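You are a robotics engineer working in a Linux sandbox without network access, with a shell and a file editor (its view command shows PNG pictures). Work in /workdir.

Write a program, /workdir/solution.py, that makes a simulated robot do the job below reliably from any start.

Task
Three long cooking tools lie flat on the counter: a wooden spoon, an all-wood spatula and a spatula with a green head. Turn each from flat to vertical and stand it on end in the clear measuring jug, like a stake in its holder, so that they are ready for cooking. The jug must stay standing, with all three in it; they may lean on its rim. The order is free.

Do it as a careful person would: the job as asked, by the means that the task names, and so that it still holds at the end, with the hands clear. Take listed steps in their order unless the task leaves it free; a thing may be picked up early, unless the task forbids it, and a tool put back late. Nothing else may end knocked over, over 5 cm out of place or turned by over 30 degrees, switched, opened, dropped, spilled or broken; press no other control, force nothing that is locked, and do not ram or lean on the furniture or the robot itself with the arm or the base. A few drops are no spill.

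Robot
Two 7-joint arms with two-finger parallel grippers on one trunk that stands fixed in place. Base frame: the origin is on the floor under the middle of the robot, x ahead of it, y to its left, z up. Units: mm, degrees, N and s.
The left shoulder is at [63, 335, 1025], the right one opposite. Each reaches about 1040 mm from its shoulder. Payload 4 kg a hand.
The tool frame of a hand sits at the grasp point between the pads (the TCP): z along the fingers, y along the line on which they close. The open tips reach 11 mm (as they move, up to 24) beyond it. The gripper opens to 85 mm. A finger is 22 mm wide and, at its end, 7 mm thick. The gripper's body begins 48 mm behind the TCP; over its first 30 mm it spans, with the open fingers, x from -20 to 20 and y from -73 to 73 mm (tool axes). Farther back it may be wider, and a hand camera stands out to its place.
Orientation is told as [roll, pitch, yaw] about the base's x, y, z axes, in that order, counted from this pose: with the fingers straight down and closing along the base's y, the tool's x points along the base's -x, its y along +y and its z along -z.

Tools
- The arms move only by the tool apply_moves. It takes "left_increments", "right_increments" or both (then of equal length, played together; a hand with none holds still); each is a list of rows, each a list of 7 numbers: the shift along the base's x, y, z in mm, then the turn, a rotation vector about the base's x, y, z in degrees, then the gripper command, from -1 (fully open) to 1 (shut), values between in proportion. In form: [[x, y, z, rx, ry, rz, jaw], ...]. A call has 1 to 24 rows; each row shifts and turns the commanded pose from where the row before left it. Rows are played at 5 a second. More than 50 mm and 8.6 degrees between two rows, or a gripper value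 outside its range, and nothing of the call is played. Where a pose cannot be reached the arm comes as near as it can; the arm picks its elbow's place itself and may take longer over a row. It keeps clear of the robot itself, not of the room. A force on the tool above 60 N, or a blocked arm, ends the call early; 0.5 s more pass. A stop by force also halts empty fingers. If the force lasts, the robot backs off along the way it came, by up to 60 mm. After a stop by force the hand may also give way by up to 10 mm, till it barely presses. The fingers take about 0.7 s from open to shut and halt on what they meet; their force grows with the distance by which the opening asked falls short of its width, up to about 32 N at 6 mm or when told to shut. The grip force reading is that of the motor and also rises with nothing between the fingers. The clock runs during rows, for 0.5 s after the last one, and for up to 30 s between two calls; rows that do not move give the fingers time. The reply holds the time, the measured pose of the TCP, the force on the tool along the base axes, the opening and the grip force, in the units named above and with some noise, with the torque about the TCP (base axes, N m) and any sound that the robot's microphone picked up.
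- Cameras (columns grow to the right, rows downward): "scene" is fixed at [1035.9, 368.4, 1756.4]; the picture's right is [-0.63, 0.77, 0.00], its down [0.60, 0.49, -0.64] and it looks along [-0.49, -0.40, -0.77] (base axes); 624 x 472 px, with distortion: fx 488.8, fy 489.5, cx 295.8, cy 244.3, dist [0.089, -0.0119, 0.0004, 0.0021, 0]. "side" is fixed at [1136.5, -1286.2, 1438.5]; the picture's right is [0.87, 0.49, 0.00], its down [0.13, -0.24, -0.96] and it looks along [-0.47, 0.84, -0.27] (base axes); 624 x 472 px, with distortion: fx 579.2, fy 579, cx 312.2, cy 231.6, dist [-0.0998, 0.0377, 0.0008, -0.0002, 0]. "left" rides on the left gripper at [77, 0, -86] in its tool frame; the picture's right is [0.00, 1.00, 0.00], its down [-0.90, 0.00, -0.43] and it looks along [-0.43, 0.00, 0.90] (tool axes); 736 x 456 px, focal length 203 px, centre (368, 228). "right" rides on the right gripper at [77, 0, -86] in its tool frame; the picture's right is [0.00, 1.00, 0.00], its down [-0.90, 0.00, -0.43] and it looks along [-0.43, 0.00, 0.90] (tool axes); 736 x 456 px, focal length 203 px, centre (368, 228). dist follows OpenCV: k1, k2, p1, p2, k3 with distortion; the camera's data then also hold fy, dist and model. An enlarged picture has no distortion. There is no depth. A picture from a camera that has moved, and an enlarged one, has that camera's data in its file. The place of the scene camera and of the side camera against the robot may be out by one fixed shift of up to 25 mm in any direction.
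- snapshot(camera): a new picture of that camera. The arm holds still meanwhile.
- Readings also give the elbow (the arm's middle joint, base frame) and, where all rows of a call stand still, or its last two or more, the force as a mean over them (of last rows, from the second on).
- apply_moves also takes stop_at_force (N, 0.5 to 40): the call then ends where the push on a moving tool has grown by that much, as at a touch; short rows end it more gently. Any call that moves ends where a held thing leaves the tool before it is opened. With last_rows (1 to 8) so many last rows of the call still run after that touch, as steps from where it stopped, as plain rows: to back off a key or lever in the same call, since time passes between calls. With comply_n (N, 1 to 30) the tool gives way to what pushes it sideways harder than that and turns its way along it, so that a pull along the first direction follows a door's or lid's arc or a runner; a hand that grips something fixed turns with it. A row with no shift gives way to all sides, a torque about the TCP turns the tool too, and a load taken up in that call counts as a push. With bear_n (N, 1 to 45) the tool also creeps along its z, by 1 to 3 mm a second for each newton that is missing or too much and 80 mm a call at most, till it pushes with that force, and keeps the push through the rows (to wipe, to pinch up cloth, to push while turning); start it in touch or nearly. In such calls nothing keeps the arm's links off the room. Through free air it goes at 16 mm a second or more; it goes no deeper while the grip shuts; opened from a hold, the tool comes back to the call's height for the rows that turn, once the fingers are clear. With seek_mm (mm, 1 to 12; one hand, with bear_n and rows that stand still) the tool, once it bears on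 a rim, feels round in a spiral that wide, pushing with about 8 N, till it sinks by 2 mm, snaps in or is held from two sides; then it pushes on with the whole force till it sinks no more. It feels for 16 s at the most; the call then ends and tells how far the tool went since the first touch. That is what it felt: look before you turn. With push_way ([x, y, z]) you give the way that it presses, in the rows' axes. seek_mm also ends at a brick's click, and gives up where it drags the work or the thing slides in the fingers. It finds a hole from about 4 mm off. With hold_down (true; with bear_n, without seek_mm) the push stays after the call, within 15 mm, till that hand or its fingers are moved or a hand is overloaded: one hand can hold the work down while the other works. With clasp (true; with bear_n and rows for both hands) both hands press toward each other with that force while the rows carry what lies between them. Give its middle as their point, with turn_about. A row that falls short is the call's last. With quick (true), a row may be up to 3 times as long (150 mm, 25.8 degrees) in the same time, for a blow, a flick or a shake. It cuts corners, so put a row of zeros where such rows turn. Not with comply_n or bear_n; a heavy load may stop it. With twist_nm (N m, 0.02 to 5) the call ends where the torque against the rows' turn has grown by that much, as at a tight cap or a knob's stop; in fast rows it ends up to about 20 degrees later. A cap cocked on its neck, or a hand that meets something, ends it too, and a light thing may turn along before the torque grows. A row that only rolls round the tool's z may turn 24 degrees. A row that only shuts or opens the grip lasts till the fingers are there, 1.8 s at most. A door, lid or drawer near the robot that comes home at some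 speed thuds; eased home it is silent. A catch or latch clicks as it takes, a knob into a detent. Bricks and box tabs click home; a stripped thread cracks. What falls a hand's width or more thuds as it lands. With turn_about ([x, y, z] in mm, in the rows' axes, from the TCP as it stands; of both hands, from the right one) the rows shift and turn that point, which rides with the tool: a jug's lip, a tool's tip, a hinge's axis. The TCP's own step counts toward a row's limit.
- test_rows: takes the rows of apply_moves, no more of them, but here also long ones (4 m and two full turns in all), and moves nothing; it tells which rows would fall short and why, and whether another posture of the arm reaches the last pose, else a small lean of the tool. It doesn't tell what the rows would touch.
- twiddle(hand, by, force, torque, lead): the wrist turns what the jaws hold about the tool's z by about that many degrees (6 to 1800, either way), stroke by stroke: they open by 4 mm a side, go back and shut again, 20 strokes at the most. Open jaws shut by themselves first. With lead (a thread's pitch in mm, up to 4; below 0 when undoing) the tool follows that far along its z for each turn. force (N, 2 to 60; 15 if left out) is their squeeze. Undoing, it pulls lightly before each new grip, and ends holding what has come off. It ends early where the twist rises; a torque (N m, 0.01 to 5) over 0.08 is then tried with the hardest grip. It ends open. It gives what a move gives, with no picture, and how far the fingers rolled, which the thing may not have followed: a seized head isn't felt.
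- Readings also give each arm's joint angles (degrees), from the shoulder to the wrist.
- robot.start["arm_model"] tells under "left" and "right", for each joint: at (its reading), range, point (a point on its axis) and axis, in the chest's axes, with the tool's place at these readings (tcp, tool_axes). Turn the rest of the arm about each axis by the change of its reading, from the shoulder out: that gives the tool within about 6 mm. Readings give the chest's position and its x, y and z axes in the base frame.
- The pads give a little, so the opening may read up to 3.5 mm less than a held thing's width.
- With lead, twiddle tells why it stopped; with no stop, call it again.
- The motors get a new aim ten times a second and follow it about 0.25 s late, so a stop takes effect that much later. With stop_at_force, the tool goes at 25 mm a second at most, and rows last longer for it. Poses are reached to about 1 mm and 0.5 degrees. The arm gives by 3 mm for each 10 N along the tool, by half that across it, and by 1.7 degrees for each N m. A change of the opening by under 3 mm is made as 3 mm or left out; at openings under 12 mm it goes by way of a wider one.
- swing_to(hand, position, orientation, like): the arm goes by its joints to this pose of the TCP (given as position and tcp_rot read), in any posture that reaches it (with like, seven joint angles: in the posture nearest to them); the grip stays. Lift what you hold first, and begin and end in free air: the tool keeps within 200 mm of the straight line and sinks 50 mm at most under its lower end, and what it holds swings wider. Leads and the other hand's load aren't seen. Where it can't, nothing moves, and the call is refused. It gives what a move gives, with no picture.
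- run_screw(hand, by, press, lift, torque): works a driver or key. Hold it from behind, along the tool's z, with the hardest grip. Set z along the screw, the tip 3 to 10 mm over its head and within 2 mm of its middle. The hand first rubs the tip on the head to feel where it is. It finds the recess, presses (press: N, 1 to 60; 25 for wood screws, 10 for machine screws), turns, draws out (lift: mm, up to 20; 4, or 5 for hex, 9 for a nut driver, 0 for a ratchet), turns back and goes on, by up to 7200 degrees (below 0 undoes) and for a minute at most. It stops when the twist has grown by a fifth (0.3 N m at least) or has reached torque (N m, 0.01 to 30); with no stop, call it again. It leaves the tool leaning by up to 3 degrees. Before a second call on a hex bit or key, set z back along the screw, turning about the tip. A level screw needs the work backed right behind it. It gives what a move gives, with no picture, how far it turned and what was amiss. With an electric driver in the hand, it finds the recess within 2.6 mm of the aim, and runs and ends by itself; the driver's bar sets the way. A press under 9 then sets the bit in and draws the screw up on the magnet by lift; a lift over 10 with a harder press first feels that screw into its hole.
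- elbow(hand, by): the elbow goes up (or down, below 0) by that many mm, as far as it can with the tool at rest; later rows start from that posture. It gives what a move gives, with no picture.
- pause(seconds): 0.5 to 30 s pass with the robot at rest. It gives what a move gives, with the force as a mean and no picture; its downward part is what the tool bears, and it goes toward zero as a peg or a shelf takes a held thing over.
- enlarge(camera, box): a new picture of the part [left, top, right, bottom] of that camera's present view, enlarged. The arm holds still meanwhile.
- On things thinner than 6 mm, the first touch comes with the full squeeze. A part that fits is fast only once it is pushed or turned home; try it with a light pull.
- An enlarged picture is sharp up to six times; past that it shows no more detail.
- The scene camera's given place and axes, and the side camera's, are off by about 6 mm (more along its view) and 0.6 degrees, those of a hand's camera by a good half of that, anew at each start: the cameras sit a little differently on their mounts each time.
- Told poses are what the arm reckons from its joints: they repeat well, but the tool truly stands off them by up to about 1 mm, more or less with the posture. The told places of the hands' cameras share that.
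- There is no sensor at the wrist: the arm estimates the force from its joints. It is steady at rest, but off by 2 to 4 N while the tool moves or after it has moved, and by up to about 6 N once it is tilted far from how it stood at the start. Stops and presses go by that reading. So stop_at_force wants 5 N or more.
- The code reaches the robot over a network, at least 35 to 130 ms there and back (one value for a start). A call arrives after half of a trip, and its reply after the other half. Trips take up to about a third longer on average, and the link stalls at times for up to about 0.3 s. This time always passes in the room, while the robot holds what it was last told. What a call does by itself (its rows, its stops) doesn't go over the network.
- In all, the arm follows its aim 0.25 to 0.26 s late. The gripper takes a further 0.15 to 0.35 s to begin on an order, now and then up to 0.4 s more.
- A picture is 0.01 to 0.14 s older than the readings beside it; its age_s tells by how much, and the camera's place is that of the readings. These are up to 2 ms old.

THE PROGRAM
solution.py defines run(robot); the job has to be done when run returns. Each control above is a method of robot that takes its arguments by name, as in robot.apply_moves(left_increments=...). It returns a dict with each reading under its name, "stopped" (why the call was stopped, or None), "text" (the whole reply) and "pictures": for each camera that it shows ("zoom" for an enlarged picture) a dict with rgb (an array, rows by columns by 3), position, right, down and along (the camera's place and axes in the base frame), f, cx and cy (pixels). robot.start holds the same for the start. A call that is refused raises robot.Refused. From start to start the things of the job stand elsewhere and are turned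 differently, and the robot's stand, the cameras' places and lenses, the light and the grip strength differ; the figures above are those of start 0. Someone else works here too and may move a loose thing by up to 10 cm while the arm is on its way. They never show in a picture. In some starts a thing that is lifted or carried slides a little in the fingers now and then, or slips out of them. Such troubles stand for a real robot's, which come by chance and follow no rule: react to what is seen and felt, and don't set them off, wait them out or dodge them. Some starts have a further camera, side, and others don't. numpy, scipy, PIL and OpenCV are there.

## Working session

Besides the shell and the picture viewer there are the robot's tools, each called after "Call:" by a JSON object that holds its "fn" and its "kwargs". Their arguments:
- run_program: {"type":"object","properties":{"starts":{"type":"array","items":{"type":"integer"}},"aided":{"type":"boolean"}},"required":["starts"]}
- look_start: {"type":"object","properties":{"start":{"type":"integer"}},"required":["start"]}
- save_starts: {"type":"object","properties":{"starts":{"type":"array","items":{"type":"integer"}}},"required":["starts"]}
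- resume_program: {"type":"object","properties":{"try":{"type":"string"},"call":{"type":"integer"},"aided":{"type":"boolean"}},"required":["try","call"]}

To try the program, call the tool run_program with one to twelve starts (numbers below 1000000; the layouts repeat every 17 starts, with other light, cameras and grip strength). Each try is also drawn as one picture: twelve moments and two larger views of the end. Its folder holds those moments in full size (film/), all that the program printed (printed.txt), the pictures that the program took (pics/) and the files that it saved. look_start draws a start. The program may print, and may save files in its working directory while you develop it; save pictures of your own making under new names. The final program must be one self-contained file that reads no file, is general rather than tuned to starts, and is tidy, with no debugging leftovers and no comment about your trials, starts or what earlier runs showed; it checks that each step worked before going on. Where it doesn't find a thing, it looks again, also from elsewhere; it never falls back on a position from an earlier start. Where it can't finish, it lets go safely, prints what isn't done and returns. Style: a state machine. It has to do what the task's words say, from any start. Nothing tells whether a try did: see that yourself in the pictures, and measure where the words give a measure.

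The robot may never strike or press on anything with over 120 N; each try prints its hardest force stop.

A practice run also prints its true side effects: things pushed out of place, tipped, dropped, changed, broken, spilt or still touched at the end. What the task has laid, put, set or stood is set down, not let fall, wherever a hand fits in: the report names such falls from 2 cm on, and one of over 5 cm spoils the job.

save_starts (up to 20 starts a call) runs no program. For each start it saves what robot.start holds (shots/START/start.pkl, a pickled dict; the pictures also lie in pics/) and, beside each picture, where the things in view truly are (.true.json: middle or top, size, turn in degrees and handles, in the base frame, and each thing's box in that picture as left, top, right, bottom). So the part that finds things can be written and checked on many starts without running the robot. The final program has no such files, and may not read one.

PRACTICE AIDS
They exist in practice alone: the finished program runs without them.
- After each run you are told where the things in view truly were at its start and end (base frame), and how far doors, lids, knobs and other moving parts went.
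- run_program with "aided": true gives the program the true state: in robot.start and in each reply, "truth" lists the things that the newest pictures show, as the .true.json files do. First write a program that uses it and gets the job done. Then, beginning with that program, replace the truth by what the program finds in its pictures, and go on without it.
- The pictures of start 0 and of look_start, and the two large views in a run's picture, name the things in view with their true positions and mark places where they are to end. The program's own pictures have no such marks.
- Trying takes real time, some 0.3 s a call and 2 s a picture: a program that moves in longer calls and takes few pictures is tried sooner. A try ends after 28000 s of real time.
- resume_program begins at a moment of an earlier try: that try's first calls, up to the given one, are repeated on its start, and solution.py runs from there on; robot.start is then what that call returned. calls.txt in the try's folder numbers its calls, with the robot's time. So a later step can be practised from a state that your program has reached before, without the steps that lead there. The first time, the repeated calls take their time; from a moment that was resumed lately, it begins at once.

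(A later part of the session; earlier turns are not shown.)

Call:
{"fn": "run_program", "kwargs": {"starts": [47,50,52,53,54,55,57,59,60,64,66,67]}}

```text
start 47: the program ran to its end; ended at 475 s after 243 calls; force stops 0; side effects: none; picture: runs/013_start47/film.png
truly, at the start (base frame, mm): wooden spoon middle [789.0, -208.0, 923.0], turned -3.0 degrees; measuring jug top [795.0, 196.0, 919.0], turned 177.0 degrees; wooden spatula middle [760.0, -91.0, 921.0], turned 0.0 degrees; silicone spatula middle [738.0, 34.0, 921.0], turned 176.0 degrees; oven knob middle [505.0, -615.0, 837.0], turned to 0.0 degrees (shut 0.0, open 270.0); front left burner knob middle [505.0, -465.0, 837.0], turned to 0.0 degrees (shut 0.0, open 180.0); rear left burner knob middle [505.0, -385.0, 837.0], turned to 0.0 degrees (shut 0.0, open 180.0); burner grate middle [666.0, -518.0, 931.0], turned -9.0 degrees; front right burner knob middle [505.0, -815.0, 837.0], turned to 0.0 degrees (shut 0.0, open 180.0)
truly, at the end (base frame, mm): wooden spoon middle [794.0, 244.0, 1052.0], turned -122.0 degrees; measuring jug top [796.0, 197.0, 919.0], turned 178.0 degrees; wooden spatula middle [847.0, 195.0, 1045.0], turned -180.0 degrees; silicone spatula middle [824.0, 198.0, 1037.0], turned -178.0 degrees; rear left burner knob middle [505.0, -385.0, 837.0], turned to 0.0 degrees (shut 0.0, open 180.0); front left burner knob middle [505.0, -465.0, 837.0], turned to 0.0 degrees (shut 0.0, open 180.0); measuring jug middle [782.0, 198.0, 987.0], turned 178.0 degrees
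truly, parts that move: oven knob turns from 0 (shut) to 270 (open) degrees: 0 at the start, 0 to 0 on the way, 0 at the end; front left burner knob turns from 0 (shut) to 180 (open) degrees: 0 at the start, 0 to 0 on the way, 0 at the end; rear left burner knob turns from 0 (shut) to 180 (open) degrees: 0 at the start, 0 to 0 on the way, 0 at the end; front right burner knob turns from 0 (shut) to 180 (open) degrees: 0 at the start, 0 to 0 on the way, 0 at the end; utensil drawer slides from 0 (shut) to 360 (open) mm: 0 at the start, 0 to 0 on the way, 0 at the end
wooden spatula left a=20 g=251 facing=0 lean=0 cost=1.2 
green spatula left a=-20 g=105 facing=-180 lean=-94 cost=3.3 TURN
green spatula right a=20 g=240 facing=0 lean=180 cost=9.2 
Setback in release: the wooden spatula is not seen standing
wooden spoon right a=150 g=112 facing=-180 lean=176 cost=1.4 TURN
wooden spoon left a=20 g=258 facing=29 lean=75 cost=10.1 
Not standing in the jug: wooden spatula
t 475.1

start 50: the program ran to its end; ended at 237 s after 138 calls; force stops 0; side effects: none; picture: runs/013_start50/film.png
truly, at the start (base frame, mm): wooden spoon middle [703.0, -228.0, 923.0], turned 9.0 degrees; measuring jug top [769.0, 98.0, 919.0], turned 107.0 degrees; wooden spatula middle [652.0, -106.0, 921.0], turned -176.0 degrees; silicone spatula middle [576.0, 114.0, 921.0], turned -69.0 degrees; rear left burner knob middle [455.0, -435.0, 837.0], turned to 0.0 degrees (shut 0.0, open 180.0); front left burner knob middle [455.0, -515.0, 837.0], turned to 0.0 degrees (shut 0.0, open 180.0)
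truly, at the end (base frame, mm): wooden spoon middle [757.0, 149.0, 1065.0], turned -71.0 degrees; measuring jug top [769.0, 98.0, 919.0], turned 107.0 degrees; wooden spatula middle [725.0, 72.0, 1064.0], turned 30.0 degrees; silicone spatula middle [817.0, 86.0, 1050.0], turned 165.0 degrees; measuring jug middle [765.0, 112.0, 987.0], turned 107.0 degrees; oil pourer middle [905.0, -125.0, 1189.0], turned 12.0 degrees
truly, parts that move: rear left burner knob turns from 0 (shut) to 180 (open) degrees: 0 at the start, 0 to 0 on the way, 0 at the end; front left burner knob turns from 0 (shut) to 180 (open) degrees: 0 at the start, 0 to 0 on the way, 0 at the end; utensil drawer slides from 0 (shut) to 360 (open) mm: 0 at the start, 0 to 0 on the way, 0 at the end
green spatula left a=20 g=240 facing=-15 lean=-15 cost=0.1 
wooden spatula right a=-10 g=216 facing=30 lean=-150 cost=3.8 
wooden spoon right a=20 g=258 facing=15 lean=105 cost=1.8 
All three tools stand in the jug.
t 236.9

start 52: the program ran to its end; ended at 289 s after 157 calls; force stops 0; side effects: none; picture: runs/013_start52/film.png
truly, at the start (base frame, mm): wooden spoon middle [628.0, -252.0, 923.0], turned 10.0 degrees; measuring jug top [615.0, 143.0, 919.0], turned 21.0 degrees; wooden spatula middle [612.0, -111.0, 921.0], turned 170.0 degrees; silicone spatula middle [587.0, 0.0, 921.0], turned 0.0 degrees; oven knob middle [405.0, -665.0, 837.0], turned to 0.0 degrees (shut 0.0, open 270.0); front left burner knob middle [405.0, -515.0, 837.0], turned to 0.0 degrees (shut 0.0, open 180.0); burner grate middle [566.0, -568.0, 931.0], turned -9.0 degrees; rear left burner knob middle [405.0, -435.0, 837.0], turned to 0.0 degrees (shut 0.0, open 180.0); measuring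 jug middle [629.0, 148.0, 987.0], turned 21.0 degrees; front right burner knob middle [405.0, -865.0, 837.0], turned to 0.0 degrees (shut 0.0, open 180.0); burner grate middle [566.0, -892.0, 931.0], turned -14.0 degrees
truly, at the end (base frame, mm): wooden spoon middle [628.0, 92.0, 1065.0], turned 102.0 degrees; measuring jug top [615.0, 142.0, 919.0], turned 22.0 degrees; wooden spatula middle [638.0, 187.0, 1062.0], turned -113.0 degrees; silicone spatula middle [561.0, 125.0, 1049.0], turned 16.0 degrees; measuring jug middle [628.0, 147.0, 987.0], turned 22.0 degrees; oil pourer middle [824.0, -125.0, 1189.0], turned 12.0 degrees; oil pourer middle [835.0, -197.0, 1189.0], turned 12.0 degrees; olive oil bottle middle [824.0, -125.0, 1041.0], turned 12.0 degrees; canola oil bottle middle [835.0, -197.0, 1041.0], turned 12.0 degrees
truly, parts that move: oven knob turns from 0 (shut) to 270 (open) degrees: 0 at the start, 0 to 0 on the way, 0 at the end; front left burner knob turns from 0 (shut) to 180 (open) degrees: 0 at the start, 0 to 0 on the way, 0 at the end; rear left burner knob turns from 0 (shut) to 180 (open) degrees: 0 at the start, 0 to 0 on the way, 0 at the end; front right burner knob turns from 0 (shut) to 180 (open) degrees: 0 at the start, 0 to 0 on the way, 0 at the end; utensil drawer slides from 0 (shut) to 360 (open) mm: 0 at the start, 0 to 0 on the way, 0 at the end
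wooden spatula right a=-10 g=239 facing=60 lean=60 cost=2.4 
wooden spoon right a=-0 g=250 facing=30 lean=-60 cost=3.3 
Setback in carry: the tool slipped out of the fingers
wooden spoon right a=20 g=258 facing=30 lean=-60 cost=5.3 
green spatula right a=20 g=240 facing=15 lean=-165 cost=5.2 
All three tools stand in the jug.
t 288.8

start 53: the program ran to its end; ended at 250 s after 141 calls; force stops 0; side effects: none; picture: runs/013_start53/film.png
truly, at the start (base frame, mm): wooden spoon middle [710.0, -200.0, 923.0], turned 0.0 degrees; measuring jug top [820.0, 160.0, 919.0], turned 0.0 degrees; wooden spatula middle [690.0, -116.0, 921.0], turned 176.0 degrees; silicone spatula middle [663.0, 127.0, 921.0], turned 76.0 degrees; oven knob middle [455.0, -615.0, 837.0], turned to 0.0 degrees (shut 0.0, open 270.0); front left burner knob middle [455.0, -465.0, 837.0], turned to 0.0 degrees (shut 0.0, open 180.0); burner grate middle [616.0, -518.0, 931.0], turned -9.0 degrees; rear left burner knob middle [455.0, -385.0, 837.0], turned to 0.0 degrees (shut 0.0, open 180.0); front right burner knob middle [455.0, -815.0, 837.0], turned to 0.0 degrees (shut 0.0, open 180.0); measuring jug middle [835.0, 160.0, 987.0], turned 0.0 degrees; burner grate middle [616.0, -842.0, 931.0], turned -14.0 degrees; rear right burner knob middle [455.0, -895.0, 837.0], turned to 0.0 degrees (shut 0.0, open 180.0)
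truly, at the end (base frame, mm): wooden spoon middle [807.0, 110.0, 1065.0], turned 75.0 degrees; measuring jug top [821.0, 160.0, 919.0], turned 0.0 degrees; wooden spatula middle [865.0, 184.0, 1063.0], turned -148.0 degrees; silicone spatula middle [777.0, 184.0, 1049.0], turned -30.0 degrees
truly, parts that move: oven knob turns from 0 (shut) to 270 (open) degrees: 0 at the start, 0 to 0 on the way, 0 at the end; front left burner knob turns from 0 (shut) to 180 (open) degrees: 0 at the start, 0 to 0 on the way, 0 at the end; rear left burner knob turns from 0 (shut) to 180 (open) degrees: 0 at the start, 0 to 0 on the way, 0 at the end; front right burner knob turns from 0 (shut) to 180 (open) degrees: 0 at the start, 0 to 0 on the way, 0 at the end; rear right burner knob turns from 0 (shut) to 180 (open) degrees: 0 at the start, 0 to 0 on the way, 0 at the end; utensil drawer slides from 0 (shut) to 360 (open) mm: 0 at the start, 0 to 0 on the way, 0 at the end
wooden spatula right a=-20 g=235 facing=30 lean=30 cost=4.9 
wooden spoon right a=10 g=254 facing=-0 lean=-90 cost=3.2 
green spatula left a=-0 g=232 facing=-30 lean=150 cost=5.0 
All three tools stand in the jug.
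t 249.8

start 54: the program ran to its end; ended at 337 s after 177 calls; force stops 0; side effects: none; picture: runs/013_start54/film.png
truly, at the start (base frame, mm): wooden spoon middle [660.0, -161.0, 923.0], turned 0.0 degrees; measuring jug top [640.0, 281.0, 919.0], turned 99.0 degrees; wooden spatula middle [580.0, -44.0, 921.0], turned 167.0 degrees; silicone spatula middle [604.0, 74.0, 921.0], turned 8.0 degrees; measuring jug middle [638.0, 295.0, 987.0], turned 99.0 degrees; oven knob middle [405.0, -565.0, 837.0], turned to 0.0 degrees (shut 0.0, open 270.0); burner grate middle [566.0, -468.0, 931.0], turned -9.0 degrees; front left burner knob middle [405.0, -415.0, 837.0], turned to 0.0 degrees (shut 0.0, open 180.0); front right burner knob middle [405.0, -765.0, 837.0], turned to 0.0 degrees (shut 0.0, open 180.0); rear left burner knob middle [405.0, -335.0, 837.0], turned to 0.0 degrees (shut 0.0, open 180.0); burner grate middle [566.0, -792.0, 931.0], turned -14.0 degrees; rear right burner knob middle [405.0, -845.0, 837.0], turned to 0.0 degrees (shut 0.0, open 180.0); utensil drawer middle [662.0, 91.0, 753.0], slid to 0.0 (shut 0.0, open 360.0)
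truly, at the end (base frame, mm): wooden spoon middle [678.0, 247.0, 1064.0], turned 130.0 degrees; measuring jug top [641.0, 282.0, 919.0], turned 99.0 degrees; wooden spatula middle [653.0, 332.0, 1063.0], turned -103.0 degrees; silicone spatula middle [597.0, 261.0, 1050.0], turned 29.0 degrees; measuring jug middle [638.0, 296.0, 987.0], turned 99.0 degrees; oil pourer middle [897.0, -66.0, 1189.0], turned 12.0 degrees; oil pourer middle [908.0, -138.0, 1189.0], turned 12.0 degrees
truly, parts that move: oven knob turns from 0 (shut) to 270 (open) degrees: 0 at the start, 0 to 0 on the way, 0 at the end; front left burner knob turns from 0 (shut) to 180 (open) degrees: 0 at the start, 0 to 0 on the way, 0 at the end; front right burner knob turns from 0 (shut) to 180 (open) degrees: 0 at the start, 0 to 0 on the way, 0 at the end; rear left burner knob turns from 0 (shut) to 180 (open) degrees: 0 at the start, 0 to 0 on the way, 0 at the end; rear right burner knob turns from 0 (shut) to 180 (open) degrees: 0 at the start, 0 to 0 on the way, 0 at the end; utensil drawer slides from 0 (shut) to 360 (open) mm: 0 at the start, 0 to 0 on the way, 0 at the end
wooden spatula right a=-10 g=239 facing=75 lean=75 cost=1.2 
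green spatula left a=20 g=240 facing=30 lean=-150 cost=0.3 
wooden spoon right a=10 g=254 facing=74 lean=-60 cost=4.2 
Setback in grasp: the wooden spoon is not where it was
wooden spoon left a=20 g=258 facing=45 lean=-45 cost=1.2 
Setback in survey: swing_to was refused: it found no way there; nothing moved
All three tools stand in the jug.
t 336.7

start 55: the program ran to its end; ended at 277 s after 148 calls; force stops 0; side effects: none; picture: runs/013_start55/film.png
truly, at the start (base frame, mm): wooden spoon middle [825.0, -139.0, 923.0], turned -3.0 degrees; measuring jug top [786.0, 214.0, 919.0], turned -4.0 degrees; wooden spatula middle [804.0, -60.0, 921.0], turned 0.0 degrees; silicone spatula middle [725.0, 88.0, 921.0], turned 2.0 degrees; rear left burner knob middle [505.0, -385.0, 837.0], turned to 0.0 degrees (shut 0.0, open 180.0); measuring jug middle [801.0, 213.0, 987.0], turned -4.0 degrees; front left burner knob middle [505.0, -465.0, 837.0], turned to 0.0 degrees (shut 0.0, open 180.0); burner grate middle [666.0, -518.0, 931.0], turned -9.0 degrees
truly, at the end (base frame, mm): wooden spoon middle [798.0, 164.0, 1065.0], turned 102.0 degrees; measuring jug top [786.0, 214.0, 919.0], turned -4.0 degrees; wooden spatula middle [742.0, 242.0, 1064.0], turned -32.0 degrees; silicone spatula middle [833.0, 232.0, 1050.0], turned -162.0 degrees; measuring jug middle [801.0, 213.0, 987.0], turned -4.0 degrees
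truly, parts that move: rear left burner knob turns from 0 (shut) to 180 (open) degrees: 0 at the start, 0 to 0 on the way, 0 at the end; front left burner knob turns from 0 (shut) to 180 (open) degrees: 0 at the start, 0 to 0 on the way, 0 at the end; utensil drawer slides from 0 (shut) to 360 (open) mm: 0 at the start, 0 to 0 on the way, 0 at the end
green spatula left a=20 g=240 facing=15 lean=15 cost=0.1 
wooden spatula right a=30 g=255 facing=60 lean=-120 cost=0.3 
Setback in grasp: the wooden spatula is not where it was
wooden spatula left a=20 g=251 facing=-30 lean=150 cost=0.4 
wooden spoon right a=20 g=258 facing=15 lean=-75 cost=0.7 
All three tools stand in the jug.
t 276.6

start 57: the program ran to its end; ended at 311 s after 169 calls; force stops 0; side effects: none; picture: runs/013_start57/film.png
truly, at the start (base frame, mm): wooden spoon middle [761.0, -197.0, 923.0], turned 168.0 degrees; measuring jug top [665.0, 189.0, 919.0], turned 32.0 degrees; wooden spatula middle [716.0, -60.0, 921.0], turned 0.0 degrees; silicone spatula middle [735.0, 41.0, 921.0], turned -4.0 degrees; measuring jug middle [677.0, 197.0, 987.0], turned 32.0 degrees
truly, at the end (base frame, mm): wooden spoon middle [639.0, 234.0, 1064.0], turned -74.0 degrees; measuring jug top [665.0, 189.0, 919.0], turned 32.0 degrees; wooden spatula middle [627.0, 148.0, 1064.0], turned 44.0 degrees; silicone spatula middle [715.0, 187.0, 1050.0], turned 179.0 degrees; measuring jug middle [677.0, 197.0, 987.0], turned 32.0 degrees
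truly, parts that move: rear left burner knob turns from 0 (shut) to 180 (open) degrees: 0 at the start, 0 to 0 on the way, 0 at the end; utensil drawer slides from 0 (shut) to 360 (open) mm: 0 at the start, 0 to 0 on the way, 0 at the end; front left burner knob turns from 0 (shut) to 180 (open) degrees: 0 at the start, 0 to 0 on the way, 0 at the end
green spatula left a=20 g=240 facing=0 lean=0 cost=0.1 
wooden spatula right a=10 g=247 facing=45 lean=-135 cost=0.1 
wooden spoon right a=-10 g=96 facing=-180 lean=-72 cost=1.7 TURN
wooden spoon right a=10 g=254 facing=15 lean=105 cost=0.7 
All three tools stand in the jug.
t 310.9

start 59: the program ran to its end; ended at 233 s after 125 calls; force stops 0; side effects: none; picture: runs/013_start59/film.png
truly, at the start (base frame, mm): wooden spoon middle [685.0, -170.0, 923.0], turned 0.0 degrees; measuring jug top [795.0, 190.0, 919.0], turned 0.0 degrees; wooden spatula middle [685.0, -60.0, 921.0], turned 0.0 degrees; silicone spatula middle [658.0, 190.0, 921.0], turned -98.0 degrees; oven knob middle [455.0, -615.0, 837.0], turned to 0.0 degrees (shut 0.0, open 270.0); front left burner knob middle [455.0, -465.0, 837.0], turned to 0.0 degrees (shut 0.0, open 180.0); burner grate middle [616.0, -518.0, 931.0], turned -9.0 degrees; rear left burner knob middle [455.0, -385.0, 837.0], turned to 0.0 degrees (shut 0.0, open 180.0); measuring jug middle [810.0, 190.0, 987.0], turned 0.0 degrees; front right burner knob middle [455.0, -815.0, 837.0], turned to 0.0 degrees (shut 0.0, open 180.0)
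truly, at the end (base frame, mm): wooden spoon middle [812.0, 140.0, 1065.0], turned 101.0 degrees; measuring jug top [795.0, 190.0, 919.0], turned 0.0 degrees; wooden spatula middle [737.0, 191.0, 1055.0], turned 14.0 degrees; silicone spatula middle [844.0, 187.0, 1050.0], turned -178.0 degrees; measuring jug middle [810.0, 190.0, 987.0], turned 0.0 degrees
truly, parts that move: oven knob turns from 0 (shut) to 270 (open) degrees: 0 at the start, 0 to 0 on the way, 0 at the end; front left burner knob turns from 0 (shut) to 180 (open) degrees: 0 at the start, 0 to 0 on the way, 0 at the end; rear left burner knob turns from 0 (shut) to 180 (open) degrees: 0 at the start, 0 to 0 on the way, 0 at the end; front right burner knob turns from 0 (shut) to 180 (open) degrees: 0 at the start, 0 to 0 on the way, 0 at the end; utensil drawer slides from 0 (shut) to 360 (open) mm: 0 at the start, 0 to 0 on the way, 0 at the end
green spatula left a=20 g=240 facing=0 lean=0 cost=1.4 
wooden spatula right a=20 g=251 facing=0 lean=180 cost=0.3 
wooden spoon right a=10 g=254 facing=59 lean=-75 cost=4.0 
All three tools stand in the jug.
t 232.3

start 60: the program ran to its end; ended at 393 s after 208 calls; force stops 0; side effects: none; picture: runs/013_start60/film.png
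truly, at the start (base frame, mm): wooden spoon middle [753.0, -120.0, 923.0], turned 0.0 degrees; measuring jug top [741.0, 289.0, 919.0], turned 51.0 degrees; wooden spatula middle [714.0, -27.0, 921.0], turned 175.0 degrees; silicone spatula middle [753.0, 100.0, 921.0], turned 0.0 degrees; rear left burner knob middle [455.0, -335.0, 837.0], turned to 0.0 degrees (shut 0.0, open 180.0); front left burner knob middle [455.0, -415.0, 837.0], turned to 0.0 degrees (shut 0.0, open 180.0); measuring jug middle [750.0, 300.0, 987.0], turned 51.0 degrees; burner grate middle [616.0, -468.0, 931.0], turned -9.0 degrees
truly, at the end (base frame, mm): wooden spoon middle [701.0, 241.0, 1062.0], turned 42.0 degrees; measuring jug top [740.0, 289.0, 919.0], turned 51.0 degrees; wooden spatula middle [703.0, 324.0, 1065.0], turned -45.0 degrees; silicone spatula middle [788.0, 275.0, 1050.0], turned 165.0 degrees; measuring jug middle [750.0, 300.0, 987.0], turned 51.0 degrees
truly, parts that move: rear left burner knob turns from 0 (shut) to 180 (open) degrees: 0 at the start, 0 to 0 on the way, 0 at the end; front left burner knob turns from 0 (shut) to 180 (open) degrees: 0 at the start, 0 to 0 on the way, 0 at the end; utensil drawer slides from 0 (shut) to 360 (open) mm: 0 at the start, 0 to 0 on the way, 0 at the end
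green spatula left a=20 g=240 facing=30 lean=30 cost=0.1 
Setback in grasp: the green spatula is not where it was
green spatula left a=30 g=227 facing=-15 lean=-15 cost=2.1 
wooden spoon left a=20 g=258 facing=-45 lean=-135 cost=1.4 
wooden spatula right a=-20 g=90 facing=-180 lean=85 cost=4.0 TURN
wooden spatula left a=10 g=224 facing=-45 lean=135 cost=3.2 
Setback in carry: the tool slipped out of the fingers
wooden spatula left a=10 g=224 facing=-45 lean=135 cost=5.0 
All three tools stand in the jug.
t 392.4

start 64: the program ran to its end; ended at 438 s after 233 calls; force stops 0; side effects: none; picture: runs/013_start64/film.png
truly, at the start (base frame, mm): wooden spoon middle [789.0, -208.0, 923.0], turned -3.0 degrees; measuring jug top [795.0, 196.0, 919.0], turned 177.0 degrees; wooden spatula middle [760.0, -91.0, 921.0], turned 0.0 degrees; silicone spatula middle [738.0, 34.0, 921.0], turned 176.0 degrees; rear left burner knob middle [505.0, -385.0, 837.0], turned to 0.0 degrees (shut 0.0, open 180.0); measuring jug middle [780.0, 197.0, 987.0], turned 177.0 degrees; front left burner knob middle [505.0, -465.0, 837.0], turned to 0.0 degrees (shut 0.0, open 180.0)
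truly, at the end (base frame, mm): wooden spoon middle [810.0, 242.0, 1065.0], turned -102.0 degrees; measuring jug top [796.0, 193.0, 919.0], turned 174.0 degrees; wooden spatula middle [751.0, 218.0, 1062.0], turned -39.0 degrees; silicone spatula middle [784.0, 145.0, 1050.0], turned 73.0 degrees; measuring jug middle [782.0, 194.0, 987.0], turned 174.0 degrees
truly, parts that move: rear left burner knob turns from 0 (shut) to 180 (open) degrees: 0 at the start, 0 to 0 on the way, 0 at the end; front left burner knob turns from 0 (shut) to 180 (open) degrees: 0 at the start, 0 to 0 on the way, 0 at the end; utensil drawer slides from 0 (shut) to 360 (open) mm: 0 at the start, 0 to 0 on the way, 0 at the end
wooden spatula left a=20 g=251 facing=0 lean=0 cost=0.9 
green spatula left a=-30 g=147 facing=-180 lean=-94 cost=4.7 TURN
Setback in carry: the tool slipped out of the fingers
green spatula left a=-150 g=147 facing=-180 lean=-93 cost=6.3 TURN
green spatula right a=-0 g=215 facing=45 lean=45 cost=14.2 
wooden spoon right a=150 g=112 facing=-180 lean=176 cost=1.4 TURN
wooden spoon left a=30 g=262 facing=-30 lean=60 cost=8.5 
All three tools stand in the jug.
t 437.6

start 66: the program ran to its end; ended at 365 s after 193 calls; force stops 0; side effects: none; picture: runs/013_start66/film.png
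truly, at the start (base frame, mm): wooden spoon middle [644.0, -260.0, 923.0], turned -173.0 degrees; measuring jug top [721.0, 149.0, 919.0], turned -4.0 degrees; wooden spatula middle [673.0, -136.0, 921.0], turned -179.0 degrees; silicone spatula middle [642.0, 1.0, 921.0], turned -161.0 degrees; measuring jug middle [736.0, 148.0, 987.0], turned -4.0 degrees; oven knob middle [455.0, -665.0, 837.0], turned to 0.0 degrees (shut 0.0, open 270.0); front left burner knob middle [455.0, -515.0, 837.0], turned to 0.0 degrees (shut 0.0, open 180.0); burner grate middle [616.0, -568.0, 931.0], turned -9.0 degrees; rear left burner knob middle [455.0, -435.0, 837.0], turned to 0.0 degrees (shut 0.0, open 180.0)
truly, at the end (base frame, mm): wooden spoon middle [695.0, 195.0, 1065.0], turned -53.0 degrees; measuring jug top [721.0, 150.0, 919.0], turned -4.0 degrees; wooden spatula middle [694.0, 108.0, 1058.0], turned 56.0 degrees; silicone spatula middle [768.0, 166.0, 1050.0], turned -154.0 degrees; measuring jug middle [735.0, 149.0, 987.0], turned -4.0 degrees; oil pourer middle [891.0, -125.0, 1189.0], turned 12.0 degrees; oil pourer middle [902.0, -197.0, 1189.0], turned 12.0 degrees
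truly, parts that move: oven knob turns from 0 (shut) to 270 (open) degrees: 0 at the start, 0 to 0 on the way, 0 at the end; front left burner knob turns from 0 (shut) to 180 (open) degrees: 0 at the start, 0 to 0 on the way, 0 at the end; rear left burner knob turns from 0 (shut) to 180 (open) degrees: 0 at the start, 0 to 0 on the way, 0 at the end; utensil drawer slides from 0 (shut) to 360 (open) mm: 0 at the start, 0 to 0 on the way, 0 at the end
green spatula right a=-10 g=109 facing=-180 lean=109 cost=1.5 TURN
green spatula left a=20 g=240 facing=15 lean=15 cost=0.5 
Setback in grasp: the green spatula is not where it was
green spatula left a=10 g=236 facing=15 lean=15 cost=1.7 
wooden spatula right a=-10 g=216 facing=60 lean=-120 cost=4.6 
wooden spoon right a=-10 g=246 facing=30 lean=120 cost=18.5 
All three tools stand in the jug.
t 364.9

start 67: the program ran to its end; ended at 279 s after 158 calls; force stops 0; side effects: none; picture: runs/013_start67/film.png
truly, at the start (base frame, mm): wooden spoon middle [703.0, -228.0, 923.0], turned 9.0 degrees; measuring jug top [769.0, 98.0, 919.0], turned 107.0 degrees; wooden spatula middle [652.0, -106.0, 921.0], turned -176.0 degrees; silicone spatula middle [576.0, 114.0, 921.0], turned -69.0 degrees; measuring jug middle [765.0, 112.0, 987.0], turned 107.0 degrees
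truly, at the end (base frame, mm): wooden spoon middle [783.0, 147.0, 1064.0], turned -107.0 degrees; measuring jug top [769.0, 98.0, 919.0], turned 106.0 degrees; wooden spatula middle [756.0, 47.0, 1065.0], turned 76.0 degrees; silicone spatula middle [722.0, 111.0, 1050.0], turned -16.0 degrees; measuring jug middle [765.0, 112.0, 987.0], turned 106.0 degrees; oil pourer middle [905.0, -125.0, 1189.0], turned 12.0 degrees
truly, parts that move: utensil drawer slides from 0 (shut) to 360 (open) mm: 0 at the start, 0 to 0 on the way, 0 at the end; rear left burner knob turns from 0 (shut) to 180 (open) degrees: 0 at the start, 0 to 0 on the way, 0 at the end; front left burner knob turns from 0 (shut) to 180 (open) degrees: 0 at the start, 0 to 0 on the way, 0 at the end
green spatula left a=20 g=240 facing=-15 lean=-15 cost=0.1 
wooden spatula right a=-10 g=216 facing=90 lean=-90 cost=7.4 
wooden spoon right a=170 g=104 facing=-180 lean=158 cost=0.6 TURN
wooden spoon left a=30 g=262 facing=-30 lean=60 cost=1.8 
All three tools stand in the jug.
t 279.3
```

```bash
cd /workdir; ls; ls runs | tail -15; cat /tmp/p0.txt /tmp/p1.txt /tmp/p2.txt /tmp/p3.txt | tail -60; cat build.sh
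```

```text
__pycache__
bad_a.pkl
build.sh
dev.py
exp1.py
exp2.py
exp3.py
explib.py
feat.py
kin.py
logs.py
mock.py
pics
runs
sheet.py
shots
solution.py
src
src_old
start0
summ.py
t1.py
t2.py
t3.py
t4.py
t5.py
t6.py
t7.py
t8.py
tc.py
tdisp.py
tf.py
th.py
tj.py
tl.py
tm.py
tp.py
tp2.py
tp3.py
tp4.py
ts.py
tt.py
tune.py
vlib.py
x_log.py
x_probe.py
x_truth.py
012_start47
012_start48
012_start49
013_start47
013_start50
013_start52
013_start53
013_start54
013_start55
013_start57
013_start59
013_start60
013_start64
013_start66
013_start67
6 back 932 jug [665. 189.] [('wooden spoon', array([702., -38.]), 108)] 0
6 back 932 jug [665. 189.] [('wooden spoon', array([715., -16.]), 108)] 0
bad 2 of 162 turns 32 s 743
bad 0 of 144 turns 44 s 735
0 back 966 jug [712. 219.] [('green spatula', array([777., 131.]), 174)] 2
10 back 951 jug [744. 156.] [('green spatula', array([794.,  64.]), 173)] 2
bad 2 of 81 turns 20 s 327
bad 0 of 72 turns 27 s 329
#!/bin/bash
cd /workdir
case "$1" in
 truth) cat src/*.py x_truth.py x_log.py > solution.py;;
 log) cat src/*.py x_log.py > solution.py;;
 *) cat src/*.py > solution.py;;
esac
python -m py_compile solution.py && wc -l solution.py
```

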